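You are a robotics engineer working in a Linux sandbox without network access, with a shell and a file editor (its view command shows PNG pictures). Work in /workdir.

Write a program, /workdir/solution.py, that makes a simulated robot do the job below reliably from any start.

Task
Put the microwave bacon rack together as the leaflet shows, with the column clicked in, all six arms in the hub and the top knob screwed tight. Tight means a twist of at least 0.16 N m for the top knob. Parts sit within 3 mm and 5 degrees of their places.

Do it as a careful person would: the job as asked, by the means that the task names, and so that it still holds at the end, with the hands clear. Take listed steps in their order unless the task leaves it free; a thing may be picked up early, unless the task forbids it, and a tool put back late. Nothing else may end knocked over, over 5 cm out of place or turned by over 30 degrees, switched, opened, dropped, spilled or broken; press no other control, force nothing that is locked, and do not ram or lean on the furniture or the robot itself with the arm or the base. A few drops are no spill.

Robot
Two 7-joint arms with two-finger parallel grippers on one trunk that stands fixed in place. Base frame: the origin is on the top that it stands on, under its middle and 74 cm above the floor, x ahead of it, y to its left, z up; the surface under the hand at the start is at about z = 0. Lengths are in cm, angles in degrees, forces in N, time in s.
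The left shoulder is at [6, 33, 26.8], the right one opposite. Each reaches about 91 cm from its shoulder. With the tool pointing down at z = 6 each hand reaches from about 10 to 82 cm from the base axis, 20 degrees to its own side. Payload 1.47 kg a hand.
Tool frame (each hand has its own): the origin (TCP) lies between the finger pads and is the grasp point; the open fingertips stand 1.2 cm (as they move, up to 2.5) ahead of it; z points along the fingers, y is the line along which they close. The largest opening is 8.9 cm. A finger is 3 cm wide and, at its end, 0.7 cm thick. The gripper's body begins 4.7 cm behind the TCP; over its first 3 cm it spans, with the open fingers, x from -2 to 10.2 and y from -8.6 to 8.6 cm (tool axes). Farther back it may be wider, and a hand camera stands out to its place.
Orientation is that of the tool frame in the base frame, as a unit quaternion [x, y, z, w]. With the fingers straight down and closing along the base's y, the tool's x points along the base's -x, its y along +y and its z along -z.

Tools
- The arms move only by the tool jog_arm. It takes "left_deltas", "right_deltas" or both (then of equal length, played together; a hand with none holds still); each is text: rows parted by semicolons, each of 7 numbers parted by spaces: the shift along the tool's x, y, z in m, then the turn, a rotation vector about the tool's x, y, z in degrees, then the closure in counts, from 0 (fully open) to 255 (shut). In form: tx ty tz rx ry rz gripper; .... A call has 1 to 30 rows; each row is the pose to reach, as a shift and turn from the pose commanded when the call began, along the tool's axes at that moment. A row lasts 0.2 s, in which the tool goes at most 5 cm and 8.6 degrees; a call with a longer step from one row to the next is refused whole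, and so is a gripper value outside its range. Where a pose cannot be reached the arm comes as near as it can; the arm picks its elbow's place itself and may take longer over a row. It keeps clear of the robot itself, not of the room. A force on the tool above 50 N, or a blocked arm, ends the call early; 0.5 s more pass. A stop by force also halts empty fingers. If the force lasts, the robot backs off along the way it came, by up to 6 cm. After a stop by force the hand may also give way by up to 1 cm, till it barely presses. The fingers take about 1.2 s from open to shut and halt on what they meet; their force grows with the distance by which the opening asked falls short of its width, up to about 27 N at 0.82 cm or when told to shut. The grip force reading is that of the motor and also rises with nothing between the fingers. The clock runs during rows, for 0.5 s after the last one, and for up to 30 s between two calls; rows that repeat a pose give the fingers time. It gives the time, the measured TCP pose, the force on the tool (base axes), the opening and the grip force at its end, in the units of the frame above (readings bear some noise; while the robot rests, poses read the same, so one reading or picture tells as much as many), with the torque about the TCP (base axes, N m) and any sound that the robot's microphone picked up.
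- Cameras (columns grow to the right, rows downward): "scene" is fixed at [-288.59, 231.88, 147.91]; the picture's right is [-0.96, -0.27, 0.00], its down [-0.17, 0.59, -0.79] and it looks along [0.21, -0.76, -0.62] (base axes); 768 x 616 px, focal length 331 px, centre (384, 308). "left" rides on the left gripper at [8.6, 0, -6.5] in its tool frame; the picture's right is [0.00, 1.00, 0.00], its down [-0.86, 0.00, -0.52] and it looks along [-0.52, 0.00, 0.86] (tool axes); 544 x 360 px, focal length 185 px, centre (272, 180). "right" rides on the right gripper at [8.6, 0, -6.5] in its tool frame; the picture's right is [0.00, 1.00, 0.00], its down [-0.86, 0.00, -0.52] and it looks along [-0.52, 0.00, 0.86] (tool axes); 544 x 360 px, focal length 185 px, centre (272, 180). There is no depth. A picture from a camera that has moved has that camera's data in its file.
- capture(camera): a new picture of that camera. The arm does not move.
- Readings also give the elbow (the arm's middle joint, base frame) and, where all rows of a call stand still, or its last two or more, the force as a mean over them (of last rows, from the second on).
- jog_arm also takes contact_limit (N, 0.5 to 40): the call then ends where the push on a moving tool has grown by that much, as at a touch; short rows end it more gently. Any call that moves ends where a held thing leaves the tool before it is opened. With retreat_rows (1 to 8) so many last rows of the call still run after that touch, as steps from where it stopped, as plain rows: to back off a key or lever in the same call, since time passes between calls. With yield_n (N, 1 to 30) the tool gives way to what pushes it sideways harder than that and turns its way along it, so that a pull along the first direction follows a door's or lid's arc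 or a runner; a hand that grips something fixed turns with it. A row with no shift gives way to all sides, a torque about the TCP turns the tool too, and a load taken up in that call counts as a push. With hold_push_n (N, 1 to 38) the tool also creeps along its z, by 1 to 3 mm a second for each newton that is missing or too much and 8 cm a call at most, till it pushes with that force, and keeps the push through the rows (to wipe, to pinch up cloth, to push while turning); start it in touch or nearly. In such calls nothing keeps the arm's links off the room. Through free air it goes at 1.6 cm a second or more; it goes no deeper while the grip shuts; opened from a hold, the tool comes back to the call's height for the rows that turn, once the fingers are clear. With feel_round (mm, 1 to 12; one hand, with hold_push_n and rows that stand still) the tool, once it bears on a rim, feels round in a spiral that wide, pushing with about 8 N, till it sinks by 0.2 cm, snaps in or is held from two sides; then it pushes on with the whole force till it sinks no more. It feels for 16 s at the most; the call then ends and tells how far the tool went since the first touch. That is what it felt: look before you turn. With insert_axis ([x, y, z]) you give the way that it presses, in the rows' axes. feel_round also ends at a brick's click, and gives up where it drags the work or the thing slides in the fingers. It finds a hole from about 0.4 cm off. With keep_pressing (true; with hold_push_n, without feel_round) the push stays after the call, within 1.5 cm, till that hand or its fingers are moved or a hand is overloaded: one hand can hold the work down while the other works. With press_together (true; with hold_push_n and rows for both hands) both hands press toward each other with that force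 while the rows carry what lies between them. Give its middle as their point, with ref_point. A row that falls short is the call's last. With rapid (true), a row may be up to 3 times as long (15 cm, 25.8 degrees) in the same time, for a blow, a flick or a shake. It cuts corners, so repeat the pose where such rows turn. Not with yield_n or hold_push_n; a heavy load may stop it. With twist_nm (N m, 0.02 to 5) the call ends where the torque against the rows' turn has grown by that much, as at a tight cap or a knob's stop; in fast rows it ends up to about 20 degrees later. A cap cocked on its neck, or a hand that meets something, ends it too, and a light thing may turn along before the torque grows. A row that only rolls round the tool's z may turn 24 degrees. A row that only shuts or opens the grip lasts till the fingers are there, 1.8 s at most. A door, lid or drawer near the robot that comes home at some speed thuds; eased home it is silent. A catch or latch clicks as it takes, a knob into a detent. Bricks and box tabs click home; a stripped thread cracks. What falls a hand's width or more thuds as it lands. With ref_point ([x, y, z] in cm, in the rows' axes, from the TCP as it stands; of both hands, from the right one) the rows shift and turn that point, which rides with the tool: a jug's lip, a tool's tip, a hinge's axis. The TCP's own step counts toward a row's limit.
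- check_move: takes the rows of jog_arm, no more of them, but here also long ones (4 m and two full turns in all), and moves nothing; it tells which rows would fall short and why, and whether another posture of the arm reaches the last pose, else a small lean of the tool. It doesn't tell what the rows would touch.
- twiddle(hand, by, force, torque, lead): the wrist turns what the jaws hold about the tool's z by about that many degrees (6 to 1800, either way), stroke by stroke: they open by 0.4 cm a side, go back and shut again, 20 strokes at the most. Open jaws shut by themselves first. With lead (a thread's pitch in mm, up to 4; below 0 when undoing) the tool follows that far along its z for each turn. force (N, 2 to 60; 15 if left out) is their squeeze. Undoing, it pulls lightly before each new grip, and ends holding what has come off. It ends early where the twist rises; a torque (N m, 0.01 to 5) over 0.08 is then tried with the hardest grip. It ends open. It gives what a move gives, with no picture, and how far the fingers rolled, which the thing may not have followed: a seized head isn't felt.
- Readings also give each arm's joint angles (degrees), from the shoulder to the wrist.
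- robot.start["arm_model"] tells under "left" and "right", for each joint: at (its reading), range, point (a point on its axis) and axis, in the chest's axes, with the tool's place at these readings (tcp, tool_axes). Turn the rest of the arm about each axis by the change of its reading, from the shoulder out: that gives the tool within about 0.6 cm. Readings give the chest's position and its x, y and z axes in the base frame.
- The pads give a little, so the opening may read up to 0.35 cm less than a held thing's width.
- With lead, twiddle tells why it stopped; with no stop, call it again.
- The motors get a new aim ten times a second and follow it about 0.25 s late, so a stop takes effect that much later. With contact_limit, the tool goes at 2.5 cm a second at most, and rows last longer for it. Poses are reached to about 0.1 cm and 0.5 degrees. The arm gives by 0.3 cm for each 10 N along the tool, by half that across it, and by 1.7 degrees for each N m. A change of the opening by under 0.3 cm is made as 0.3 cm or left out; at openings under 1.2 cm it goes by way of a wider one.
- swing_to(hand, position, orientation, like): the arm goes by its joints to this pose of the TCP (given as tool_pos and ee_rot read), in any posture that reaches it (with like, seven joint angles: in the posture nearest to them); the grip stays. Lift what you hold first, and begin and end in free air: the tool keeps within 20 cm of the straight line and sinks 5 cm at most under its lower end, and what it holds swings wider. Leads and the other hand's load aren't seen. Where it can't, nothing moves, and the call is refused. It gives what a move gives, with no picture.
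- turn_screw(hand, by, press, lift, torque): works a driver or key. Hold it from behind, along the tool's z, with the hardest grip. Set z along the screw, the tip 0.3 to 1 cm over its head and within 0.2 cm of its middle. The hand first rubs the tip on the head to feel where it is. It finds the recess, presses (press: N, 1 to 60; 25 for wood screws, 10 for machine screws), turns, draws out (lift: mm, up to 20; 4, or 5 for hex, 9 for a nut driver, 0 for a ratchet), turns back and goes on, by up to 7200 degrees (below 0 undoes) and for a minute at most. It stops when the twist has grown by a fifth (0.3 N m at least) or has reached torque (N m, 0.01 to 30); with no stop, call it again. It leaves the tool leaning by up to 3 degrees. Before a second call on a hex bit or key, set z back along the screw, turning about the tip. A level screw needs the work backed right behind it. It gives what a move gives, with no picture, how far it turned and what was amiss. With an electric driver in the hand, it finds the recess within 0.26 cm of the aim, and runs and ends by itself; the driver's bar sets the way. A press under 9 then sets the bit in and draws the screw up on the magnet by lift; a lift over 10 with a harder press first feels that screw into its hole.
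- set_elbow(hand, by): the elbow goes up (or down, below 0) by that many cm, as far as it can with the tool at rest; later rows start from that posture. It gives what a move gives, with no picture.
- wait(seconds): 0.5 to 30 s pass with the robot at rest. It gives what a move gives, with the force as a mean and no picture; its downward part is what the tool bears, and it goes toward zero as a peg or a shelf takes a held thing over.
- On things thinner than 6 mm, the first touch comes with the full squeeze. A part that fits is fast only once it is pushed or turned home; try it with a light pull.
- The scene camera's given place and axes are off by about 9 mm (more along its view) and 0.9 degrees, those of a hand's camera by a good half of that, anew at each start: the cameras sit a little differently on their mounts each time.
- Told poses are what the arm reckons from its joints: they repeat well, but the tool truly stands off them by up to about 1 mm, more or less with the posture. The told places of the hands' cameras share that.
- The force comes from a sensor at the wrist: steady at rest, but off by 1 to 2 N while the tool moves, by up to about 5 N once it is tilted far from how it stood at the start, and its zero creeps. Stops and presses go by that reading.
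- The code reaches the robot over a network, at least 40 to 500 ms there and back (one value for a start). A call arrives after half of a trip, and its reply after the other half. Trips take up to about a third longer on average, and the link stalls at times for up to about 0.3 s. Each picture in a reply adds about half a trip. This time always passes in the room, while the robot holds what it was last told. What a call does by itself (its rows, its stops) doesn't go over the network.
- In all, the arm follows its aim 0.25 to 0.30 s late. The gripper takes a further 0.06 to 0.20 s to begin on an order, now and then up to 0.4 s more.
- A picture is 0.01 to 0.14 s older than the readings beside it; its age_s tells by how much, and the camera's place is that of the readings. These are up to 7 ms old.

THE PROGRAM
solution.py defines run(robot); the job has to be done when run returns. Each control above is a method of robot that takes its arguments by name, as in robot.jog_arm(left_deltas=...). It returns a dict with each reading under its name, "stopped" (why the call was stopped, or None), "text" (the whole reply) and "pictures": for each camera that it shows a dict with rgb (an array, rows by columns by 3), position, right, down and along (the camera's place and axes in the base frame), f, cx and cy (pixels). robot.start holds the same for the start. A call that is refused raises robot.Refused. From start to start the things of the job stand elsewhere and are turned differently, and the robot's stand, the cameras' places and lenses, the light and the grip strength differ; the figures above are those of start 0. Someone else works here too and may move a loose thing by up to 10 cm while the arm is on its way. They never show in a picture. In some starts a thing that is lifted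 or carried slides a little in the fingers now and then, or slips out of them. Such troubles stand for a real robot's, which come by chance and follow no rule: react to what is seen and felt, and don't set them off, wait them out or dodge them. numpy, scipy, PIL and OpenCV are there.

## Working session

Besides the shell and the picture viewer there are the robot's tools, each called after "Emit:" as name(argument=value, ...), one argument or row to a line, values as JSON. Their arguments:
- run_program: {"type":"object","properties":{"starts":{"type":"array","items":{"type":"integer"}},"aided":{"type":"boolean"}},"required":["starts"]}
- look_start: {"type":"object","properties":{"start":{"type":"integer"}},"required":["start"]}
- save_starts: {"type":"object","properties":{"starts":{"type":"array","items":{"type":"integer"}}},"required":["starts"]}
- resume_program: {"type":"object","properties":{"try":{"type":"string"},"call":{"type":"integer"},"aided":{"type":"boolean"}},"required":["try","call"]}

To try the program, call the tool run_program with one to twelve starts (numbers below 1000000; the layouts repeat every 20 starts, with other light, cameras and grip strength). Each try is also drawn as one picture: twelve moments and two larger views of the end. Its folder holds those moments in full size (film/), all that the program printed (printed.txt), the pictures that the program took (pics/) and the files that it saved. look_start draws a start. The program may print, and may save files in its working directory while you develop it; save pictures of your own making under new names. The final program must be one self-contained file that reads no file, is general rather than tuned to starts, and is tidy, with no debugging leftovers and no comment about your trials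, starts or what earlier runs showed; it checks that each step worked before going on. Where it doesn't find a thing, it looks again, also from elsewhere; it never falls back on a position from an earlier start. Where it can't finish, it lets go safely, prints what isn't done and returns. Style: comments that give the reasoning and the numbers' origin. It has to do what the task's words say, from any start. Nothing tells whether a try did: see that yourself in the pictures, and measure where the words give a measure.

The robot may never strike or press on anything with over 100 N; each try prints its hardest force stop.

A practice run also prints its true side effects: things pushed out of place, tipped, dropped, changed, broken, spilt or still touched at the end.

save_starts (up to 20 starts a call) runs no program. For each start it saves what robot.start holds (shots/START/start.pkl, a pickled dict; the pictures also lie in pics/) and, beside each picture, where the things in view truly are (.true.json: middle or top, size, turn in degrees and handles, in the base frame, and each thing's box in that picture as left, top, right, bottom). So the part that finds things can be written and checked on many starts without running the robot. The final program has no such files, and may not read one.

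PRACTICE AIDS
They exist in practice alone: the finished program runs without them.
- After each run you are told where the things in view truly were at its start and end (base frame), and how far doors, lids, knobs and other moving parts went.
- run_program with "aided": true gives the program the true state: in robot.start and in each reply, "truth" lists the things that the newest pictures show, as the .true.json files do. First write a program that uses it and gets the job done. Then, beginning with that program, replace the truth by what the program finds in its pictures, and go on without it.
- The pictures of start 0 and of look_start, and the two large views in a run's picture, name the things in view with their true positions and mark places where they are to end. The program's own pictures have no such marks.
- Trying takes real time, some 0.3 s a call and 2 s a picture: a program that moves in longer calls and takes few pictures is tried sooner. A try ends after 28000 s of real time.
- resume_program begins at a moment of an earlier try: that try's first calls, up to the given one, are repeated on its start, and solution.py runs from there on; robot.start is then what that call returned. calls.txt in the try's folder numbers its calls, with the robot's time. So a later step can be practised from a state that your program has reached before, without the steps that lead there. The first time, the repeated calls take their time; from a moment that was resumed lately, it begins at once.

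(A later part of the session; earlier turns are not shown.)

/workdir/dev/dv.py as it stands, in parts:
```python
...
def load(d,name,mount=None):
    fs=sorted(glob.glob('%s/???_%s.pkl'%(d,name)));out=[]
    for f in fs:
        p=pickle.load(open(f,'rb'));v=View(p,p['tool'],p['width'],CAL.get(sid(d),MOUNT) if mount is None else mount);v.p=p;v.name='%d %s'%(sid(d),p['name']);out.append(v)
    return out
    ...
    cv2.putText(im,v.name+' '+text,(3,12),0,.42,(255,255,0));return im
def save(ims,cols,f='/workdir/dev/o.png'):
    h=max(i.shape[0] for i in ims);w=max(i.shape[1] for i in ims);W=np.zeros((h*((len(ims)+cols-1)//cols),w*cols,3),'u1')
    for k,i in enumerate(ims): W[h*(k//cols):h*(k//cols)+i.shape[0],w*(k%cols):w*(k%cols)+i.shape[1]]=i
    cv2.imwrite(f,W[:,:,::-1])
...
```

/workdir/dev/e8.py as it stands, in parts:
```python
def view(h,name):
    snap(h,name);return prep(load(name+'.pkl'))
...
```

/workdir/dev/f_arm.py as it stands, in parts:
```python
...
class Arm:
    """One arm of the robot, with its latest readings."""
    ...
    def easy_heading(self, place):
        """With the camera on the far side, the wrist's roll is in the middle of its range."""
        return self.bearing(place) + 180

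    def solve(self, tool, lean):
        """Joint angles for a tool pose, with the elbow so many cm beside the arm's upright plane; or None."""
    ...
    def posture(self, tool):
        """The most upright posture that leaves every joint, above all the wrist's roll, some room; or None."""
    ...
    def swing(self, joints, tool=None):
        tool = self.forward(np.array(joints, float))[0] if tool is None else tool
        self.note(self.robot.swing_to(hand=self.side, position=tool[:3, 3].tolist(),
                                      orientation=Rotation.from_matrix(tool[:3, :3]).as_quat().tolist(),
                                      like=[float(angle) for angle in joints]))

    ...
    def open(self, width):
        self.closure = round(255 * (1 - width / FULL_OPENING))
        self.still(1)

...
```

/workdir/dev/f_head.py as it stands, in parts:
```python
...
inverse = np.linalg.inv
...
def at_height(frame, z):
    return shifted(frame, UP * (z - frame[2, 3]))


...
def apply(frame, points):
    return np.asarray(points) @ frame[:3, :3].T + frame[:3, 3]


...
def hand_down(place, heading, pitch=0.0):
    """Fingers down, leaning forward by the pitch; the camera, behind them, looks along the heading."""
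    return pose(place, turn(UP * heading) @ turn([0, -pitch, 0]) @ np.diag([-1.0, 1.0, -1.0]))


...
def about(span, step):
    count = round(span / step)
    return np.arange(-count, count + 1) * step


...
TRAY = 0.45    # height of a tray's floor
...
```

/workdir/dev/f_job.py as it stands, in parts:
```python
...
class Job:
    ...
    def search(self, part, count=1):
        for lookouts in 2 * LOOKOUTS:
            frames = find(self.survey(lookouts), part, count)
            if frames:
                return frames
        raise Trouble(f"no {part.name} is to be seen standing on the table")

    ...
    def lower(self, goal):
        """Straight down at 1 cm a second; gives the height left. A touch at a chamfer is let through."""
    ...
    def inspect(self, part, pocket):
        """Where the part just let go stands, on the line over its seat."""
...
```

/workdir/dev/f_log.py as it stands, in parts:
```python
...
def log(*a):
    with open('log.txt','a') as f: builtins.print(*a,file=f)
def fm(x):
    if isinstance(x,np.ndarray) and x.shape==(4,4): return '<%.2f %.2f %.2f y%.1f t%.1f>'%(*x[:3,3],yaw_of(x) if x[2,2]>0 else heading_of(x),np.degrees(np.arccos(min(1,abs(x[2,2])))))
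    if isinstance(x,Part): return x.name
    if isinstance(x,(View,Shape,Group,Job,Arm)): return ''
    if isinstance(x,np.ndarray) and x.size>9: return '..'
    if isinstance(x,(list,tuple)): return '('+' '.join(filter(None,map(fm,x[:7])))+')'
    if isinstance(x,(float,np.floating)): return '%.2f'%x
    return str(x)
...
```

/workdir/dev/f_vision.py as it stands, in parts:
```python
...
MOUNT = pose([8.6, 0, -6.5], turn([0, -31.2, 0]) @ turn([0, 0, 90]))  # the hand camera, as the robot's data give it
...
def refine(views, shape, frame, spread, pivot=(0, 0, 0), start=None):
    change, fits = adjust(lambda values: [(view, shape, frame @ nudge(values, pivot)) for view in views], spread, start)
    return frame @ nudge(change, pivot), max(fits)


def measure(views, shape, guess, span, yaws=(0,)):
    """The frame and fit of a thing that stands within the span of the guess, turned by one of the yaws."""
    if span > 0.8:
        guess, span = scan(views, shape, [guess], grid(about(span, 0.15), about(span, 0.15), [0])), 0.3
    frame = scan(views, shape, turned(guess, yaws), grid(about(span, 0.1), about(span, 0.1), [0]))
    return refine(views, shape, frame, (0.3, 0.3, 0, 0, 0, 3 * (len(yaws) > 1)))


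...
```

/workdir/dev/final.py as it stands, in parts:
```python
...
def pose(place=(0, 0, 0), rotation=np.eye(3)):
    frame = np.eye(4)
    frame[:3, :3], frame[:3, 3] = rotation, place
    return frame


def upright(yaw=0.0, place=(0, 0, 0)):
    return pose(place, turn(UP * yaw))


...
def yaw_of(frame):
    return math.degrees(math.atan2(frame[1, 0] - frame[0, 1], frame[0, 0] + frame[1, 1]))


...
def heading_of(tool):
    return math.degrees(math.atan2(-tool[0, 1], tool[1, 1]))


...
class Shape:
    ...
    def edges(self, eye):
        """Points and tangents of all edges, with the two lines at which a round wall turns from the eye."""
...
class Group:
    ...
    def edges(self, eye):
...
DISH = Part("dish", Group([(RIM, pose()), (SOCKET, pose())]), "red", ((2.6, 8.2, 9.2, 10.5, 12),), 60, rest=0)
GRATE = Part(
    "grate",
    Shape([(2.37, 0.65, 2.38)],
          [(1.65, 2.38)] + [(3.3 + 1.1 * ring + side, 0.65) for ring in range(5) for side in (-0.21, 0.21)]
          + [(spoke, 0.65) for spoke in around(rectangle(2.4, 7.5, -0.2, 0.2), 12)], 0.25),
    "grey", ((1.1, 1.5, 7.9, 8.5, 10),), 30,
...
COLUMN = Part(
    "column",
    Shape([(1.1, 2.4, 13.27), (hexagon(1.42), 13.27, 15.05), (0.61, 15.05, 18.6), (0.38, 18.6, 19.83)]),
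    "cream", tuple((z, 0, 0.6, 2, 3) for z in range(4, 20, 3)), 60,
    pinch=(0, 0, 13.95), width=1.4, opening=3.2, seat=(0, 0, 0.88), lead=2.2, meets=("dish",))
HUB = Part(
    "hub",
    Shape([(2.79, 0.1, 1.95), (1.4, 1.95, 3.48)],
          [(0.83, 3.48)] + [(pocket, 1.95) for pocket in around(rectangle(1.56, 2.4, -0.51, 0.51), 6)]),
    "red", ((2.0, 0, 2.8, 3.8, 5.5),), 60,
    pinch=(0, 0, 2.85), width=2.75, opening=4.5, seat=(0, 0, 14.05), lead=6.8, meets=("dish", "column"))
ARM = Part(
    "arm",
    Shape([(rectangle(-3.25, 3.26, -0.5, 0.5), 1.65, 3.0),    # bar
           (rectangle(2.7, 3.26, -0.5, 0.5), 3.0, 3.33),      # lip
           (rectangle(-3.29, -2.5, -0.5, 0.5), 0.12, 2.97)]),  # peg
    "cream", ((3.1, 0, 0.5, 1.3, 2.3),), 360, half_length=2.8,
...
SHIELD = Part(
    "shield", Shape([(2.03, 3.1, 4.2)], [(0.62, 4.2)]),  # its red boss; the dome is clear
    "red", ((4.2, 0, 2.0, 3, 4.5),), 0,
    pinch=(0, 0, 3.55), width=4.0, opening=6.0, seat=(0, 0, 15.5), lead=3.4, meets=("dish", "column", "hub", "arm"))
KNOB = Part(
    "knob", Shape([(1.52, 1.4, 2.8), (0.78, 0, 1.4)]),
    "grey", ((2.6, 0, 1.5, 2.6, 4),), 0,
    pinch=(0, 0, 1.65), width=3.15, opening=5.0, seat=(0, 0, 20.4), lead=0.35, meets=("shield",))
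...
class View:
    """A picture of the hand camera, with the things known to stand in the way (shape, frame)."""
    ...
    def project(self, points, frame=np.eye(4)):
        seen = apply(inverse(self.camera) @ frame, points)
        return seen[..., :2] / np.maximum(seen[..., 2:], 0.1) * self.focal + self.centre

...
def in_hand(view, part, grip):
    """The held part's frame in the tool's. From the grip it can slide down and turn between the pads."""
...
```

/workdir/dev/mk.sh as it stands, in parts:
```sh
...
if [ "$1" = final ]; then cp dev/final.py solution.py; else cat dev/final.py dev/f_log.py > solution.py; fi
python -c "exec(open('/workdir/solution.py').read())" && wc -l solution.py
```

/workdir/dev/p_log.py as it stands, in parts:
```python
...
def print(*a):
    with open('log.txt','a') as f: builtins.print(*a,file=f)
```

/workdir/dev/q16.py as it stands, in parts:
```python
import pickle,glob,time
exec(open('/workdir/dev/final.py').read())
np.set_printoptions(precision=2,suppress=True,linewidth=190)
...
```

```bash
cd /workdir; cat > dev/odd.py <<'E'
import sys,re,glob
for d in sys.argv[1:]:
    L=open(d+'/log.txt').read().splitlines()
    print('==',d,len(L),L[-1] if L else '')
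    fit=''
    cnt={}
    for i,l in enumerate(L):
        s=l.strip()
        if s.startswith('>'): fit=s; cnt={}
        k=s.split(' ')[0]
        cnt[k]=cnt.get(k,0)+1
        odd=False
        if s.startswith('!') or s.startswith('>search') or s.startswith('>find_rack') or s.startswith('>turn_hub'): odd=True
        if s.startswith('TEXT') and 'snap' not in s: odd=True
        if k in('take','line_up','lower','inspect','calibrate') and cnt[k]>1: odd=True
        if k=='press' and 'column' not in fit: odd=True
        if k=='press' and cnt[k]>1: odd=True
        m=re.search(r'moved (\S+) (\S+) fit (\S+)',s)
        if m and (float(m[1])>0.4 or float(m[3])<0.42): odd=True
        m=re.search(r'^lower.*-> (\S+)',s)
        if m and abs(float(m[1]))>0.25: odd=True
        m=re.search(r'^inspect.*> (\S+)\) twist (\S+)',s)
        if m and (float(m[1])>0.22 or (float(m[1])<-0.2 and 'arm' not in fit) or abs(float(m[2]))>3): odd=True
        if odd: print('  %d %s | %s'%(i,fit,s[:190]))
E
python dev/odd.py runs/022_start*; tail -22 runs/022_start25/log.txt | cut -c1-180; tail -8 runs/022_start25/calls.txt | cut -c1-400
```

```text
== runs/022_start21 267 >withdraw ()
  22 >fit (grate) | measure <30.97 53.72 0.45 y-0.0 t0.0> moved 0.05 -0.1 fit 0.41
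  56 >fit (column) | inspect (column 0)  -> (<33.25 19.82 1.15 y-21.2 t0.0> 0.27) twist 0.0
  97 >fit (arm 3) | measure <24.98 -20.83 0.45 y-80.5 t0.0> moved 0.43 0.3 fit 0.92
  99 >fit (arm 3) | measure <24.86 -20.37 0.45 y-80.5 t0.0> moved 0.48 -0.0 fit 0.95
  116 >fit (arm 1) | measure <21.06 -21.53 0.45 y-80.6 t0.0> moved 0.44 0.5 fit 0.90
  118 >fit (arm 1) | measure <20.95 -21.01 0.45 y-80.5 t0.0> moved 0.53 0.1 fit 0.98
  156 >fit (arm 2) | measure <28.97 -20.26 0.45 y-80.8 t0.0> moved 0.55 0.0 fit 0.89
  158 >fit (arm 2) | measure <28.84 -19.76 0.45 y-80.6 t0.0> moved 0.52 0.2 fit 0.93
  171 >fit (arm 2) | lower (<32.75 23.37 18.81 y97.7 t0.0>)  -> 1.45 <32.81 23.39 20.26 y98.1 t0.3> F[-0.8  0.3  0.2] T0.00 w0.99 STOP
  172 >fit (arm 2) | press (6.00 5)  -> None <32.79 23.39 19.71 y98.1 t0.3> F[-0.3  0.1  0.1] T0.00 w0.99
  179 >fit (arm 2) | line_up (arm 2)  -> <32.84 23.35 18.81 y95.6 t0.5> <32.90 23.31 20.89 y95.9 t0.4> F[-0.5  0.1  0.5] T0.00 w0.99
  180 >fit (arm 2) | lower (<32.84 23.35 18.81 y95.6 t0.5>)  -> 0.01 <32.90 23.36 18.82 y95.9 t0.5> F[-0.5  0.4  1.5] T0.00 w0.99 STOP
  183 >fit (arm 2) | inspect (arm 2)  -> (<32.75 24.76 13.81 y95.4 t3.0> -0.45) twist -3.4
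  186 >fit (arm 5) | measure <32.88 -19.58 0.45 y-80.8 t0.0> moved 0.51 0.1 fit 0.89
  188 >fit (arm 5) | measure <32.78 -19.08 0.45 y-80.7 t0.0> moved 0.50 0.1 fit 0.92
  209 >turn_hub (<28.72 21.95 14.26 y156.0 t3.0>) | >turn_hub (<28.72 21.95 14.26 y156.0 t3.0>)
== runs/022_start22 257 >withdraw ()
  129 >fit (arm 1) | lower (<38.31 22.82 18.82 y59.5 t0.5>)  -> 1.61 <38.37 22.78 20.43 y59.6 t0.2> F[0.7 0.6 0.3] T0.02 w0.99 STOP
  130 >fit (arm 1) | press (6.00 5)  -> None <38.43 22.79 20.39 y59.6 t0.3> F[-0.1  1.8  6.4] T0.00 w0.99
  137 >fit (arm 1) | line_up (arm 1)  -> <38.26 22.86 18.82 y59.0 t0.5> <38.33 22.89 20.85 y59.1 t0.5> F[ 0.5  0.7 -0.3] T0.02 w0.99
  138 >fit (arm 1) | lower (<38.26 22.86 18.82 y59.0 t0.5>)  -> -0.05 <38.37 22.89 18.77 y59.1 t0.5> F[0.3 0.8 0.8] T0.02 w0.99 STOP
== runs/022_start23 307 >withdraw ()
  110 >fit (arm 3) | lower (<28.36 21.73 18.95 y156.3 t2.9>)  -> 1.47 <28.41 21.63 20.42 y156.1 t2.5> F[-0.5 -0.1  0.8] T0.00 w0.99 STOP
  111 >fit (arm 3) | press (6.00 5)  -> None <28.48 21.64 20.41 y156.1 t2.9> F[-3.3  0.8  7.1] T-0.01 w0.99
  118 >fit (arm 3) | line_up (arm 3)  -> <28.46 21.73 18.95 y156.1 t2.9> <28.49 21.76 20.88 y156.2 t2.6> F[-0.9  0.2  0.6] T-0.01 w0.99
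  119 >fit (arm 3) | lower (<28.46 21.73 18.95 y156.1 t2.9>)  -> 1.46 <28.47 21.71 20.41 y156.1 t2.8> F[-0.7  0.3  1. ] T0.00 w0.99 STOP
  120 >fit (arm 3) | press (6.00 5)  -> None <28.49 21.70 20.41 y156.2 t2.6> F[-2.8  1.1  5.4] T0.00 w0.99
  121 >fit (arm 3) | TEXT the left tool went since the first touch: [-0.34, 0.06, -1.69]
  122 >fit (arm 3) | TEXT stopped in row 5 (left hand): it sank and bears again, or is held from two sides; the commanded pose is now the measured one
  123 >fit (arm 3) | press (8 5) {'feel_round': 3} -> None <28.13 21.75 18.70 y157.0 t2.1> F[-0.5  0.1  1.3] T-0.01 w0.99 STOP
  124 >fit (arm 3) | lower (<28.46 21.73 18.95 y156.1 t2.9>)  -> -0.24 <28.15 21.74 18.71 y157.0 t2.1> F[-0.5  0.1  1.4] T-0.01 w0.99 STOP
  143 >fit (arm 1) | lower (<34.26 22.45 18.86 y37.4 t0.4>)  -> 1.46 <34.30 22.43 20.32 y37.3 t0.5> F[0.8 0.4 0.5] T-0.01 w0.99 STOP
  144 >fit (arm 1) | press (6.00 5)  -> None <34.37 22.48 20.16 y37.3 t0.5> F[0.7 2.4 5.3] T-0.06 w0.99
  151 >fit (arm 1) | line_up (arm 1)  -> <34.29 22.48 18.88 y36.8 t0.9> <34.25 22.47 20.85 y36.3 t0.9> F[0.  0.  0.2] T0.00 w0.99
  152 >fit (arm 1) | lower (<34.29 22.48 18.88 y36.8 t0.9>)  -> 1.44 <34.33 22.48 20.32 y36.3 t0.9> F[-0.6 -0.6  0.7] T-0.01 w0.99 STOP
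  153 >fit (arm 1) | press (6.00 5)  -> None <34.37 22.56 20.00 y36.4 t0.7> F[1.5 1.4 0.9] T0.00 w0.99
  154 >fit (arm 1) | TEXT the left tool went since the first touch: [-0.1, 0.33, -0.03]
  155 >fit (arm 1) | press (8 5) {'feel_round': 3} -> None <34.35 22.90 18.61 y35.1 t2.2> F[ 5.4 -7.2  8.3] T0.30 w0.99
  156 >fit (arm 1) | lower (<34.29 22.48 18.88 y36.8 t0.9>)  -> -0.19 <34.28 22.96 18.69 y35.0 t1.9> F[ 5.  -5.6  5.3] T0.24 w0.99
  159 >fit (arm 1) | inspect (arm 1)  -> (<35.02 23.80 14.29 y42.8 t3.0> 0.03) twist 5.8
  175 >fit (arm 4) | lower (<28.93 18.16 18.87 y-137.1 t0.4>)  -> 1.45 <28.99 18.13 20.32 y-137.1 t0.1> F[-0.9 -0.3  0.8] T0.00 w0.99 STOP
  176 >fit (arm 4) | press (6.00 5)  -> None <29.01 18.11 20.31 y-137.1 t0.3> F[-2.  -1.1  4.5] T0.00 w0.99
  183 >fit (arm 4) | line_up (arm 4)  -> <28.92 18.19 18.87 y-137.5 t0.4> <28.92 18.17 20.93 y-137.4 t0.2> F[-0.2 -0.1 -0.1] T0.00 w0.99
  184 >fit (arm 4) | lower (<28.92 18.19 18.87 y-137.5 t0.4>)  -> 1.45 <28.94 18.16 20.32 y-137.4 t0.2> F[-0.2 -0.2  0.4] T-0.01 w0.99 STOP
  185 >fit (arm 4) | press (6.00 5)  -> None <28.95 18.16 20.31 y-137.4 t0.4> F[-1.9 -1.   5.9] T0.00 w0.99
  186 >fit (arm 4) | TEXT the left tool went since the first touch: [-0.27, -0.08, -1.65]
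  187 >fit (arm 4) | TEXT stopped in row 5 (left hand): it sank and bears again, or is held from two sides; the commanded pose is now the measured one
  188 >fit (arm 4) | press (8 5) {'feel_round': 3} -> None <28.71 18.10 18.68 y-137.5 t0.9> F[-0.6  0.2  1.3] T0.01 w0.99 STOP
  189 >fit (arm 4) | lower (<28.92 18.19 18.87 y-137.5 t0.4>)  -> -0.19 <28.73 18.08 18.68 y-137.5 t0.9> F[-0.5  0.3  1. ] T0.01 w0.99 STOP
  208 >fit (arm 2) | lower (<30.95 23.70 18.79 y99.8 t0.5>)  -> 1.47 <30.98 23.70 20.26 y99.7 t0.5> F[-0.1 -0.2  0.5] T0.01 w0.99 STOP
  209 >fit (arm 2) | press (6.00 5)  -> None <31.01 23.69 20.24 y99.7 t0.6> F[-0.9  1.4  6. ] T-0.01 w0.99
  216 >fit (arm 2) | line_up (arm 2)  -> <30.97 23.70 18.79 y99.5 t0.5> <30.91 23.69 20.80 y99.2 t0.5> F[-0.1  0.1  0.1] T0.00 w0.99
  217 >fit (arm 2) | lower (<30.97 23.70 18.79 y99.5 t0.5>)  -> 1.45 <30.98 23.70 20.24 y99.2 t0.7> F[-0.7  0.   0.6] T-0.01 w0.99 STOP
  218 >fit (arm 2) | press (6.00 5)  -> None <30.98 23.67 20.24 y99.2 t0.6> F[-0.6  1.5  5.9] T-0.01 w0.99
  219 >fit (arm 2) | TEXT the left tool went since the first touch: [-0.34, 0.3, -1.67]
  220 >fit (arm 2) | TEXT stopped in row 5 (left hand): it sank and bears again, or is held from two sides; the commanded pose is now the measured one
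  221 >fit (arm 2) | press (8 5) {'feel_round': 3} -> None <30.64 23.96 18.58 y102.3 t1.4> F[-0.3  0.   1.6] T-0.01 w0.99 STOP
  222 >fit (arm 2) | lower (<30.97 23.70 18.79 y99.5 t0.5>)  -> -0.21 <30.69 23.95 18.58 y102.3 t1.3> F[-0.4 -0.2  1. ] T0.00 w0.99 STOP
  249 >turn_hub (<26.79 22.25 14.26 y159.3 t3.0>) | >turn_hub (<26.79 22.25 14.26 y159.3 t3.0>)
== runs/022_start24 248 >withdraw ()
== runs/022_start25 145  lower (<21.56 -12.99 4.85 y-84.7 t0.4>)  -> -0.03 <21.51 -13.00 4.82 y-84.7 t0.4> F[0.3 0.3 0. ] T0.02 w1.00 STOP
  141 >fit (arm 4) | !line_up Refused('it found no way there; nothing moved')
  142 >fit (arm 4) | !fit Refused('it found no way there; nothing moved')
== runs/022_start26 250 >withdraw ()
  56 >fit (column) | inspect (column 0)  -> (<36.72 22.77 1.12 y-10.8 t0.0> 0.24) twist 0.0
  135 >fit (arm 4) | measure <20.96 -19.62 0.45 y-81.1 t0.0> moved 0.62 1.0 fit 0.89
  137 >fit (arm 4) | measure <20.88 -19.02 0.45 y-81.6 t0.0> moved 0.61 -0.5 fit 0.95
  156 >fit (arm 2) | measure <28.86 -18.39 0.45 y-81.7 t0.0> moved 0.53 0.5 fit 0.88
  158 >fit (arm 2) | measure <28.76 -17.91 0.45 y-81.6 t0.0> moved 0.49 0.1 fit 0.97
  219 >fit (knob) | measure <23.77 48.31 0.45 y0.0 t0.0> moved 0.09 0.0 fit 0.40
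  221 >fit (knob) | measure <23.77 48.26 0.45 y0.0 t0.0> moved 0.05 0.0 fit 0.41
== runs/022_start27 248 >withdraw ()
  56 >fit (column) | inspect (column 0)  -> (<36.31 22.67 1.11 y2.8 t0.0> 0.23) twist 0.0
== runs/022_start28 252 >withdraw ()
  97 >fit (arm 3) | measure <30.83 -21.98 0.45 y-82.3 t0.0> moved 0.66 0.3 fit 0.90
  99 >fit (arm 3) | measure <30.72 -21.38 0.45 y-82.5 t0.0> moved 0.61 -0.2 fit 0.97
  175 >fit (arm 5) | measure <18.91 -23.55 0.45 y-82.4 t0.0> moved 0.66 0.2 fit 0.91
  177 >fit (arm 5) | measure <18.83 -22.96 0.45 y-82.4 t0.0> moved 0.59 -0.0 fit 0.97
  in_hand (arm <-1.55 0.02 4.37 y0.0 t0.2>)  -> <-1.52 0.02 4.36 y0.0 t0.3> 
  measure <23.96 24.82 0.00 y44.0 t0.0> moved 0.04 -0.1 fit 0.78
  pic 42
  in_hand (arm <-1.55 0.02 4.37 y0.0 t0.2>)  -> <-1.52 0.02 4.36 y0.0 t0.3> 
  measure <23.95 24.85 0.00 y44.0 t0.0> moved 0.03 -0.1 fit 0.74
 line_up (arm 1)  -> <23.12 28.07 18.78 y104.8 t0.3> <23.15 28.05 20.76 y104.6 t0.7> F[ 0.2 -0.1 -0.6] T0.01 w1.00 
 lower (<23.12 28.07 18.78 y104.8 t0.3>)  -> 0.00 <23.13 28.07 18.78 y104.6 t0.7> F[0.1 0.5 0.4] T0.02 w1.00 STOP
  pic 43
  measure <23.94 24.78 0.00 y44.0 t0.0> moved 0.08 -0.1 fit 0.77
 inspect (arm 1)  -> (<22.67 29.51 14.30 y104.7 t3.0> 0.04) twist 0.6
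>fit (arm 4)
  pic 44
  measure <21.59 -14.36 0.45 y-84.8 t0.0> moved 0.03 -0.1 fit 0.99
  pic 45
  measure <21.62 -14.42 0.45 y-84.7 t0.0> moved 0.07 0.0 fit 0.99
  pic 46
  measure <21.72 -14.47 0.45 y-84.7 t0.0> moved 0.11 0.0 fit 0.94
 take (arm <21.62 -14.36 0.45 y-84.7 t0.0>)  -> None <21.56 -12.99 4.85 y-84.7 t0.4> F[ 0.5  0.2 -0.4] T0.01 w1.00 
 !line_up Refused('it found no way there; nothing moved')
!fit Refused('it found no way there; nothing moved')
>withdraw ()
 lower (<21.56 -12.99 4.85 y-84.7 t0.4>)  -> -0.03 <21.51 -13.00 4.82 y-84.7 t0.4> F[0.3 0.3 0. ] T0.02 w1.00 STOP
204 291.5 s jog_arm
205 292.5 s swing_to
206 293.5 s jog_arm
207 295.4 s jog_arm
208 300.8 s jog_arm
209 302.0 s jog_arm
210 303.3 s jog_arm
211 304.9 s jog_arm
```

```bash
cd /workdir; sed -n 1,16p runs/022_start23/log.txt | cut -c1-170; sed -n 75,127p runs/022_start23/log.txt | cut -c1-170; cat dev/m.py; python - <<'E'
import pickle
c=pickle.load(open('runs/022_start23/028_take.pkl','rb'))
print(c.keys()); print(c['truth'])
E
```

```text
pic 0
pic 1
pic 2
find (() dish)  -> (<31.09 19.74 0.00 y2.6 t0.0>) 
pic 3
pic 4
pic 5
pic 6
pic 7
calibrate (() <31.09 19.74 0.00 y2.6 t0.0>)  -> (<-0.22 -0.58 0.71 y-0.1 t0.7> <31.38 20.34 0.00 y-23.0 t0.0> 0.80) 
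find (() grate 1)  -> (<30.45 53.24 0.45 y-0.9 t0.0>) 
find (() column 1)  -> (<35.13 38.53 0.45 y28.5 t0.0>) 
find (() hub 1)  -> (<24.65 39.37 0.45 y29.5 t0.0>) 
find (() arm 6)  -> (<38.05 -17.64 0.45 y-81.4 t0.0> <26.13 -19.49 0.45 y-82.2 t0.0> <18.19 -20.69 0.45 y-82.1 t0.0> <30.10 -18.94 0.45 y-81.6 t0.0> <22.15 -20.14 0.45 y-
find (() shield 1)  -> (<26.08 -5.04 0.45 y0.0 t0.0>) 
find (() knob 1)  -> (<17.64 46.22 0.45 y0.0 t0.0>) 
  measure <31.40 20.35 0.00 y-23.0 t0.0> moved 0.07 0.0 fit 0.85
 inspect (hub 0)  -> (<31.40 20.43 14.03 y-23.0 t0.0> -0.02) twist 0.0
>fit (arm 0)
  pic 26
  measure <38.27 -17.75 0.45 y-81.8 t0.0> moved 0.24 -0.4 fit 0.96
  pic 27
  measure <38.25 -17.62 0.45 y-81.6 t0.0> moved 0.13 0.2 fit 0.96
  pic 28
  measure <38.24 -17.75 0.45 y-81.8 t0.0> moved 0.13 -0.0 fit 0.90
 take (arm <38.05 -17.64 0.45 y-81.4 t0.0>)  -> None <38.04 -16.28 4.85 y-81.8 t0.3> F[ 0.2 -0.3  0.8] T0.00 w0.99 
  pic 29
  in_hand (arm <-1.49 0.01 4.40 y-0.0 t0.3>)  -> <-1.50 0.01 4.37 y-0.0 t0.4> 
  measure <31.42 20.40 0.00 y-23.0 t0.0> moved 0.05 0.0 fit 0.86
  pic 30
  in_hand (arm <-1.49 0.01 4.40 y-0.0 t0.3>)  -> <-1.50 0.01 4.37 y-0.0 t0.4> 
  measure <31.44 20.39 0.00 y-22.8 t0.0> moved 0.02 0.2 fit 0.84
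 line_up (arm 0)  -> <34.58 19.07 18.81 y-22.8 t0.4> <34.56 19.09 20.74 y-22.8 t0.3> F[-0.2 -0.4  0. ] T-0.01 w0.99 
 lower (<34.58 19.07 18.81 y-22.8 t0.4>)  -> -0.20 <34.65 19.03 18.61 y-22.8 t0.3> F[ 0.9 -0.7  2.8] T0.00 w0.99 
  pic 31
  measure <31.39 20.38 0.00 y-23.7 t0.0> moved 0.05 -0.7 fit 0.87
 inspect (arm 0)  -> (<35.85 18.43 14.21 y-23.5 t3.0> -0.05) twist -0.5
>fit (arm 3)
  pic 32
  measure <26.34 -19.59 0.45 y-81.7 t0.0> moved 0.23 0.5 fit 0.96
  pic 33
  measure <26.44 -19.58 0.45 y-81.5 t0.0> moved 0.09 0.2 fit 0.97
  pic 34
  measure <26.52 -19.70 0.45 y-81.4 t0.0> moved 0.14 0.0 fit 0.82
 take (arm <26.13 -19.49 0.45 y-82.2 t0.0>)  -> None <26.28 -18.22 4.86 y-81.4 t0.5> F[ 0.  -0.2 -0.1] T0.00 w0.99 
  pic 35
  in_hand (arm <-1.47 -0.01 4.42 y-0.0 t0.5>)  -> <-1.37 -0.01 4.61 y-0.0 t2.6> 
  measure <31.35 20.39 0.00 y-23.4 t0.0> moved 0.03 -0.4 fit 0.86
  pic 36
  in_hand (arm <-1.47 -0.01 4.42 y-0.0 t0.5>)  -> <-1.36 -0.01 4.60 y-0.0 t2.9> 
  measure <31.37 20.40 0.00 y-22.9 t0.0> moved 0.02 0.1 fit 0.85
 line_up (arm 3)  -> <28.36 21.73 18.95 y156.3 t2.9> <28.34 21.69 21.01 y156.1 t2.5> F[-0.3 -0.3  0.1] T-0.01 w0.99 
 lower (<28.36 21.73 18.95 y156.3 t2.9>)  -> 1.47 <28.41 21.63 20.42 y156.1 t2.5> F[-0.5 -0.1  0.8] T0.00 w0.99 STOP
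 press (6.00 5)  -> None <28.48 21.64 20.41 y156.1 t2.9> F[-3.3  0.8  7.1] T-0.01 w0.99 
  pic 37
  in_hand (arm <-1.47 -0.01 4.42 y-0.0 t0.5>)  -> <-1.37 -0.01 4.61 y-0.0 t2.6> 
  measure <31.43 20.35 0.00 y-23.0 t0.0> moved 0.07 0.0 fit 0.88
  pic 38
  in_hand (arm <-1.47 -0.01 4.42 y-0.0 t0.5>)  -> <-1.36 -0.01 4.60 y-0.0 t2.9> 
  measure <31.47 20.39 0.00 y-23.2 t0.0> moved 0.06 -0.2 fit 0.82
 line_up (arm 3)  -> <28.46 21.73 18.95 y156.1 t2.9> <28.49 21.76 20.88 y156.2 t2.6> F[-0.9  0.2  0.6] T-0.01 w0.99 
 lower (<28.46 21.73 18.95 y156.1 t2.9>)  -> 1.46 <28.47 21.71 20.41 y156.1 t2.8> F[-0.7  0.3  1. ] T0.00 w0.99 STOP
 press (6.00 5)  -> None <28.49 21.70 20.41 y156.2 t2.6> F[-2.8  1.1  5.4] T0.00 w0.99 
   TEXT the left tool went since the first touch: [-0.34, 0.06, -1.69]
   TEXT stopped in row 5 (left hand): it sank and bears again, or is held from two sides; the commanded pose is now the measured one
 press (8 5) {'feel_round': 3} -> None <28.13 21.75 18.70 y157.0 t2.1> F[-0.5  0.1  1.3] T-0.01 w0.99 STOP
 lower (<28.46 21.73 18.95 y156.1 t2.9>)  -> -0.24 <28.15 21.74 18.71 y157.0 t2.1> F[-0.5  0.1  1.4] T-0.01 w0.99 STOP
  pic 39
  measure <31.45 20.38 0.00 y-21.8 t0.0> moved 0.02 1.2 fit 0.92
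import sys,glob,pickle
from PIL import Image, ImageDraw
# m.py cols scale crop(0/1) files(pkl)...
cols=int(sys.argv[1]);sc=float(sys.argv[2]);crop=int(sys.argv[3]);fs=sys.argv[4:]
ims=[]
for f in fs:
    im=Image.fromarray(pickle.load(open(f,'rb'))['rgb']).rotate(180)
    if crop: im=im.crop((272-crop,70,272+crop,340))
    im=im.resize((int(im.width*sc),int(im.height*sc)),Image.LANCZOS)
    ImageDraw.Draw(im).text((3,3),f.split('start')[-1][:-4],fill=(255,255,0))
    ims.append(im)
w=max(i.width for i in ims);h=max(i.height for i in ims)
W=Image.new('RGB',(w*cols,h*((len(ims)+cols-1)//cols)))
for k,i in enumerate(ims): W.paste(i,(w*(k%cols),h*(k//cols)))
W.save('dev/m0.png')
dict_keys(['position', 'right', 'down', 'along', 'f', 'cx', 'cy', 'age_s', 'rgb', 'name', 'tool', 'width', 'truth', 'mount', 'rack', 'twist', 'grip', 'held'])
[{'name': 'drip dish', 'centre': [31.5, 20.4, 1.5], 'size': [19.0, 19.0, 3.0], 'yaw': -82.0, 'tilt': 0, 'foot_top_z': [0.0, 3.0]}, {'name': 'round grate', 'centre': [31.6, 20.4, 2.0], 'size': [15.8, 15.8, 2.4], 'yaw': -144.0, 'tilt': 0, 'foot_top_z': [0.8, 3.2]}, {'name': 'rack hub', 'centre': [31.5, 20.4, 15.8], 'size': [5.5, 5.6, 3.5], 'yaw': -143.0, 'tilt': 0, 'foot_top_z': [14.0, 17.5]}, {'name': 'rack arm', 'centre': [38.1, -17.7, 2.1], 'size': [6.6, 1.0, 3.4], 'yaw': -82.0, 'tilt': 0, 'foot_top_z': [0.4, 3.8]}, {'name': 'rack arm', 'centre': [34.2, -18.3, 2.1], 'size': [6.6, 1.0, 3.4], 'yaw': -82.0, 'tilt': 0, 'foot_top_z': [0.4, 3.8]}, {'name': 'rack arm', 'centre': [30.3, -18.9, 2.1], 'size': [6.6, 1.0, 3.4], 'yaw': -82.0, 'tilt': 0, 'foot_top_z': [0.4, 3.8]}, {'name': 'rack arm', 'centre': [26.3, -19.5, 2.1], 'size': [6.6, 1.0, 3.4], 'yaw': -82.0, 'tilt': 0, 'foot_top_z': [0.4, 3.8]}, {'name': 'rack arm', 'centre': [22.4, -20.1, 2.1],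 'size': [6.6, 1.0, 3.4], 'yaw': -82.0, 'tilt': 0, 'foot_top_z': [0.4, 3.8]}, {'name': 'rack arm', 'centre': [18.4, -20.7, 2.1], 'size': [6.6, 1.0, 3.4], 'yaw': -82.0, 'tilt': 0, 'foot_top_z': [0.4, 3.8]}, {'name': 'splatter shield', 'centre': [26.2, -5.0, 2.5], 'size': [18.4, 18.4, 4.2], 'yaw': -82.0, 'tilt': 0, 'foot_top_z': [0.4, 4.6]}, {'name': 'rack column', 'centre': [31.5, 20.4, 10.8], 'size': [2.2, 2.2, 19.9], 'yaw': -143.0, 'tilt': 0, 'foot_top_z': [0.8, 20.8]}, {'name': 'second bacon rack tray', 'centre': [26.9, -9.6, 1.0], 'size': [29.0, 26.0, 2.0], 'yaw': -82.0, 'tilt': 0, 'foot_top_z': [0.0, 2.0]}, {'name': 'cruet tray', 'centre': [26.5, 2.5, -20.8], 'size': [14.0, 24.0, 3.4], 'yaw': -90.0, 'tilt': 0, 'foot_top_z': [-22.5, -19.1]}, {'name': 'bacon rack leaflet', 'centre': [54.9, 23.5, 13.3], 'size': [42.0, 19.3, 26.5], 'yaw': -87.0, 'tilt': 0, 'foot_top_z': [0.0, 26.5]}]
```

```bash
cd /workdir; cat > dev/ov.py <<'E'
import sys,pickle,glob,numpy as np,cv2
exec(open('/workdir/dev/final.py').read())
from PIL import Image, ImageDraw
np.set_printoptions(precision=2,suppress=True,linewidth=190)
PARTS={p.name:p for p in (DISH,GRATE,COLUMN,HUB,ARM,SHIELD,KNOB)}
def fm(x): return '<%.2f %.2f %.2f y%.1f t%.1f>'%(*x[:3,3],yaw_of(x) if x[2,2]>0 else heading_of(x),np.degrees(np.arccos(min(1,abs(x[2,2])))))
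def load(run,n):
    f=glob.glob('/workdir/runs/%s/%03d_*.pkl'%(run,n))[0];c=pickle.load(open(f,'rb'))
    return c,View(c,c['tool'],c['width'],c['mount'])
def zoom(c,view,items,centre=None,half=(60,50),sc=6,gain=1.0):
    if centre is None: centre=np.vstack([view.edges(s,f)[1] for s,f,*_ in items[:1]]).mean(0)
    x0,y0=int(centre[0]-half[0]),int(centre[1]-half[1])
    rgb=np.clip((c['rgb']/255.)**(1/gain)*255,0,255).astype(np.uint8)
    im=Image.fromarray(rgb).crop((x0,y0,x0+2*half[0],y0+2*half[1])).resize((2*half[0]*sc,2*half[1]*sc),Image.BICUBIC)
    d=ImageDraw.Draw(im)
    for k,(s,f) in enumerate(items):
        for p in view.edges(s,f)[1]:
            x,y=(p[0]-x0+.5)*sc,(p[1]-y0+.5)*sc
            d.ellipse((x-1,y-1,x+1,y+1),fill=[(0,255,0),(0,160,255),(255,255,0),(255,0,255)][k%4])
    return im.rotate(180)
def save(ims,cols,name='dev/o.png'):
    w=max(i.width for i in ims);h=max(i.height for i in ims)
    W=Image.new('RGB',(w*cols,h*((len(ims)+cols-1)//cols)))
    for k,i in enumerate(ims): W.paste(i,(w*(k%cols),h*(k//cols)))
    W.save('/workdir/'+name)
E
cat > dev/r1.py <<'E'
exec(open('/workdir/dev/ov.py').read())
ims=[]
for run,n in (('022_start23',28),('021_start0',40)):
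    c,v=load(run,n+2); g=c['grip']
    c0,v0=load(run,n)
    ims.append(zoom(c0,v0,[(ARM.shape,c0['tool']@g)],half=(40,50),sc=6,gain=1.4))
    h=in_hand(v,ARM,g)
    ims.append(zoom(c,v,[(ARM.shape,c['tool']@h),(HUB.shape,c['rack']@upright(c['twist'])@pose(HUB.seat))],centre=v.project([-3,0,0],c['tool']@h),half=(55,50),sc=6,gain=1.4))
save(ims,2)
E
python dev/r1.py
```

```text
(no output)
```

View /workdir/dev/o.png

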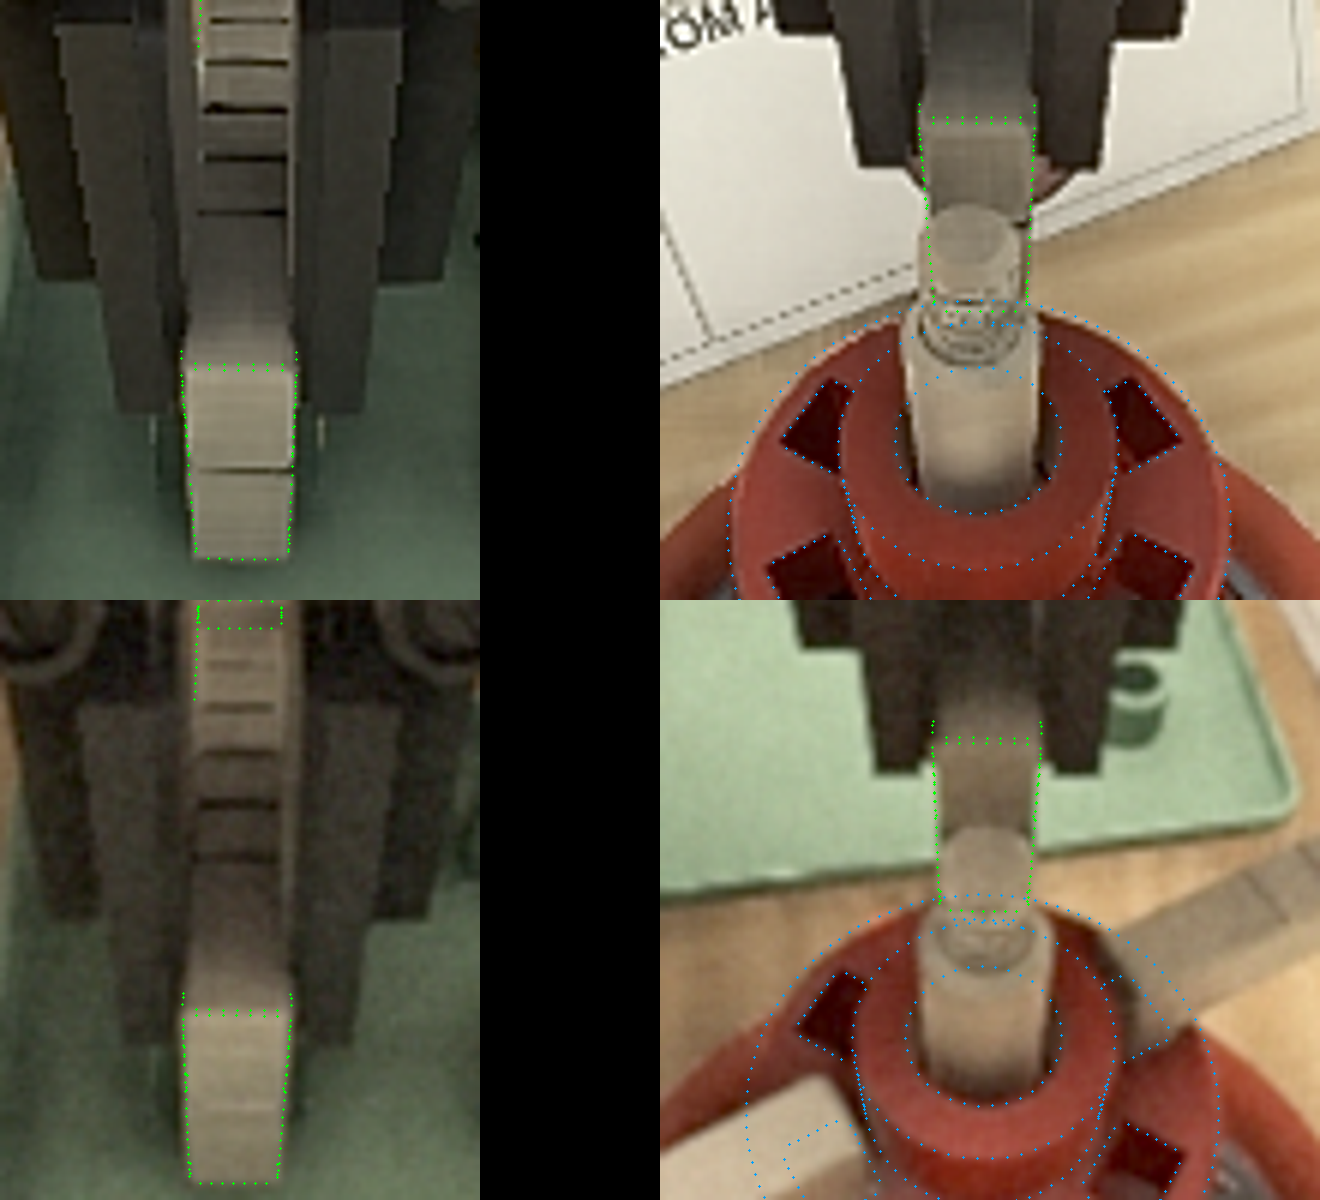

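```bash
cd /workdir; export OMP_NUM_THREADS=1 OPENBLAS_NUM_THREADS=1; cat > dev/r2.py <<'E'
exec(open('/workdir/dev/ov.py').read())
import os
C=np.array([-0.015,0,1.68])
def tr(c,name,near):
    t=[np.array(x['centre']) for x in c['truth'] if x['name']==name]
    return min(t,key=lambda p:np.linalg.norm(p-near)) if t else None
for run in sorted(os.listdir('runs')):
    if not (run.startswith('021') or run.startswith('022')): continue
    fs=sorted(glob.glob('runs/%s/*.pkl'%run));rows=[];tk=[]
    for i,f in enumerate(fs):
        c=pickle.load(open(f,'rb'))
        if c['held']=='arm' and c['name']=='look_past' and c['tool'][2,3]<25:
            v=View(c,c['tool'],c['width'],c['mount'])
            h=v.tool@in_hand(v,ARM,c['grip']); e=apply(h,C); t=tr(c,'rack arm',e)
            c2=pickle.load(open(fs[i+1],'rb')); 
            hub=tr(c,'rack hub',e)
            d=h[:3,0]; s=h[:3,1]
            # rack estimate after this picture = what the next picture has
            ea=e-t; eh=c2['rack'][:3,3]-hub
            rows.append([ea@d,ea@s,ea[2],eh[:2]@d[:2],eh[:2]@s[:2],(ea-eh)[:2]@d[:2],(ea-eh)[:2]@s[:2],c['grip'][0,3]])
        if c['name']=='take' and abs(c['width']-1)<.1:
            c2=pickle.load(open(fs[i+1],'rb')); h=c['tool']@c2['grip']; e=apply(h,C); t=tr(c,'rack arm',e)
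            tk.append([(e-t)@h[:3,0],(e-t)@h[:3,1]])
    rows=np.array(rows)
    print(run,fm(inverse(MOUNT)@c['mount']),'arm',rows[:,:3].mean(0),'hub',rows[:,3:5].mean(0),'rel',rows[:,5:7].mean(0),rows[:,5:7].std(0),'grip %.2f'%rows[:,7].mean(),'take',np.mean(tk,0))
E
python dev/r2.py
```

```text
021_start0 <-0.03 -0.20 0.04 y-0.4 t0.8> arm [ 0.07 -0.03  0.02] hub [ 0.03 -0.04] rel [0.04 0.  ] [0.06 0.05] grip -1.46 take [ 0.09 -0.03]
022_start21 <0.65 0.64 0.53 y0.0 t0.8> arm [ 0.04 -0.    0.05] hub [0.02 0.01] rel [ 0.02 -0.01] [0.04 0.05] grip -1.44 take [ 0.02 -0.03]
022_start22 <0.18 -0.04 -0.15 y-0.4 t0.4> arm [0.04 0.04 0.05] hub [0.04 0.02] rel [0.   0.02] [0.04 0.03] grip -1.49 take [0.06 0.01]
022_start23 <-0.22 -0.58 0.71 y-0.1 t0.7> arm [ 0.17  0.01 -0.11] hub [ 0.02 -0.  ] rel [0.15 0.01] [0.05 0.03] grip -1.49 take [0.15 0.13]
022_start24 <-0.03 0.06 0.87 y0.4 t0.5> arm [0.04 0.01 0.02] hub [0.03 0.02] rel [ 0.01 -0.01] [0.03 0.03] grip -1.49 take [ 0.07 -0.03]Traceback (most recent call last):
  File "/workdir/dev/r2.py", line 22, in <module>
    c2=pickle.load(open(fs[i+1],'rb')); h=c['tool']@c2['grip']; e=apply(h,C); t=tr(c,'rack arm',e)
                        ~~^^^^^
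IndexError: list index out of range
```

```bash
cd /workdir; export OMP_NUM_THREADS=1 OPENBLAS_NUM_THREADS=1; sed -i 's/for i,f in enumerate(fs):/for i,f in enumerate(fs[:-1]):/' dev/r2.py; python dev/r2.py | tail -5; cat > dev/r3.py <<'E'
exec(open('/workdir/dev/ov.py').read())
import os
# true mount cannot be read, but the rack's z as seen from hover tells the residual along the view
for run in sorted(os.listdir('runs')):
    if not (run.startswith('021') or run.startswith('022')): continue
    fs=sorted(glob.glob('runs/%s/*.pkl'%run));out={}
    for i,f in enumerate(fs[:-1]):
        c=pickle.load(open(f,'rb'))
        if c['name']=='sight' and c['tool'][2,3]<15:
            v=View(c,c['tool'],c['width'],c['mount'])
            for nm,part in (('rack arm',ARM),('rack hub',HUB),('splatter shield',SHIELD),('round grate',GRATE)):
                if abs(c['width']-part.opening)>.15: continue
                t=min([x for x in c['truth'] if x['name']==nm],key=lambda x:np.linalg.norm(np.array(x['centre'])-c['tool'][:3,3]))
                g=upright(t['yaw'],[*t['centre'][:2],TRAY])
                fr,fit=measure([v],part.shape,g,.3,about(3,1))
                f2,fit=refine([v],part.shape,fr,(.3,.3,.5,0,0,3))
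                d=-c['tool'][:3,0]
                out.setdefault(nm,[]).append([(fr-g)[:3,3]@d,(f2-g)[:3,3]@d,(f2-g)[2,3]])
    print(run,{k[-5:]:np.mean(x,0) for k,x in out.items()})
E
python dev/r3.py
```

```text
022_start24 <-0.03 0.06 0.87 y0.4 t0.5> arm [0.04 0.01 0.02] hub [0.03 0.02] rel [ 0.01 -0.01] [0.03 0.03] grip -1.49 take [ 0.07 -0.03]
022_start25 <-0.53 0.12 0.34 y-0.1 t0.2> arm [0.11 0.01 0.02] hub [0.03 0.05] rel [ 0.08 -0.05] [0.03 0.01] grip -1.52 take [0.12 0.02]
022_start26 <-0.05 -0.03 1.49 y-0.5 t0.6> arm [ 0.1  -0.    0.05] hub [0.06 0.03] rel [ 0.04 -0.04] [0.03 0.05] grip -1.50 take [0.13 0.02]
022_start27 <0.09 -0.12 -0.49 y0.5 t0.2> arm [ 0.07 -0.01  0.04] hub [ 0.02 -0.01] rel [0.05 0.01] [0.04 0.01] grip -1.53 take [ 0.05 -0.05]
022_start28 <0.09 0.29 -0.36 y0.4 t0.7> arm [-0.08  0.01  0.07] hub [ 0.01 -0.01] rel [-0.09  0.02] [0.05 0.04] grip -1.42 take [-0.08  0.01]
021_start0 {'grate': array([0.05, 0.05, 0.02]), 'k hub': array([0.07, 0.02, 0.1 ]), 'k arm': array([ 0.01, -0.1 ,  0.11]), 'hield': array([ 0.02,  0.03, -0.02])}
022_start21 {'grate': array([0.12, 0.09, 0.09]), 'k hub': array([ 0.11,  0.11, -0.01]), 'k arm': array([-0.05, -0.14,  0.11]), 'hield': array([ 0.03,  0.05, -0.03])}
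022_start22 {'grate': array([0.08, 0.07, 0.04]), 'k hub': array([0.06, 0.05, 0.01]), 'k arm': array([-0.01, -0.05,  0.05]), 'hield': array([ 0.02, -0.02,  0.07])}
022_start23 {'grate': array([ 0.08,  0.08, -0.  ]), 'k hub': array([ 0.04,  0.05, -0.02]), 'k arm': array([0.05, 0.02, 0.04]), 'hield': array([-0.01, -0.02,  0.02])}
022_start24 {'grate': array([0.08, 0.06, 0.06]), 'k hub': array([0.03, 0.02, 0.03]), 'k arm': array([ 0.01,  0.02, -0.01]), 'hield': array([ 0.03, -0.02,  0.09])}
022_start25 {'grate': array([0.04, 0.03, 0.06]), 'k hub': array([ 0.03, -0.01,  0.09]), 'k arm': array([ 0.03,  0.03, -0.  ])}
022_start26 {'grate': array([ 0.  , -0.  ,  0.01]), 'k hub': array([0.03, 0.02, 0.02]), 'k arm': array([ 0.05, -0.04,  0.11]), 'hield': array([ 0.  ,  0.02, -0.02])}
022_start27 {'grate': array([0.09, 0.08, 0.02]), 'k hub': array([ 0.11,  0.11, -0.  ]), 'k arm': array([-0.05, -0.21,  0.2 ]), 'hield': array([0.07, 0.06, 0.01])}
022_start28 {'grate': array([0.06, 0.06, 0.02]), 'k hub': array([ 0.05,  0.08, -0.06]), 'k arm': array([-0.04, -0.02, -0.03]), 'hield': array([-0.02, -0.02, -0.01])}
```

```bash
cd /workdir; sed -n 196,208p runs/022_start25/calls.txt; cat dev/f_head.py dev/f_vision.py dev/f_arm.py > solution.py; cat >> solution.py <<'E'
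def run(robot):
    np.set_printoptions(precision=1,suppress=True,linewidth=190)
    arm=Arm(robot,'left')
    print(robot.start['left_joint angles'],arm.tool[:3,3],heading_of(arm.tool)); print(arm.limits.T)
    rack=upright(44,[23.95,24.8,0])
    grip=pose([-1.55,0,4.37],np.diag([-1.,1,-1]))
    goal=at_height(rack@upright(240.6)@pose(ARM.seat)@inverse(grip),28)
    print(goal[:3,3],heading_of(goal))
    for lean in (0,4,-4,8,-8,12,-12): print(lean,arm.solve(goal,lean))
    j=arm.posture(goal);print('posture',j)
    def tr(name,j,g=None):
        try:
            arm.swing(j,g);print(name,'ok',robot.wait(seconds=.5)['left_joint angles']);return True
        except robot.Refused as e: print(name,'refused',e)
    if tr('direct',j,goal): return
    mid=hand_down(goal[:3,3],arm.easy_heading(goal[:3,3]))
    tr('mid',arm.posture(mid),mid)
    tr('then',j,goal)
E
```

```text
196 280.8 s capture
197 283.5 s jog_arm
198 284.6 s jog_arm
199 285.6 s jog_arm
200 286.7 s jog_arm
201 287.7 s jog_arm
202 289.2 s jog_arm
203 289.3 s capture
204 291.5 s jog_arm
205 292.5 s swing_to
206 293.5 s jog_arm
207 295.4 s jog_arm
208 300.8 s jog_arm
```

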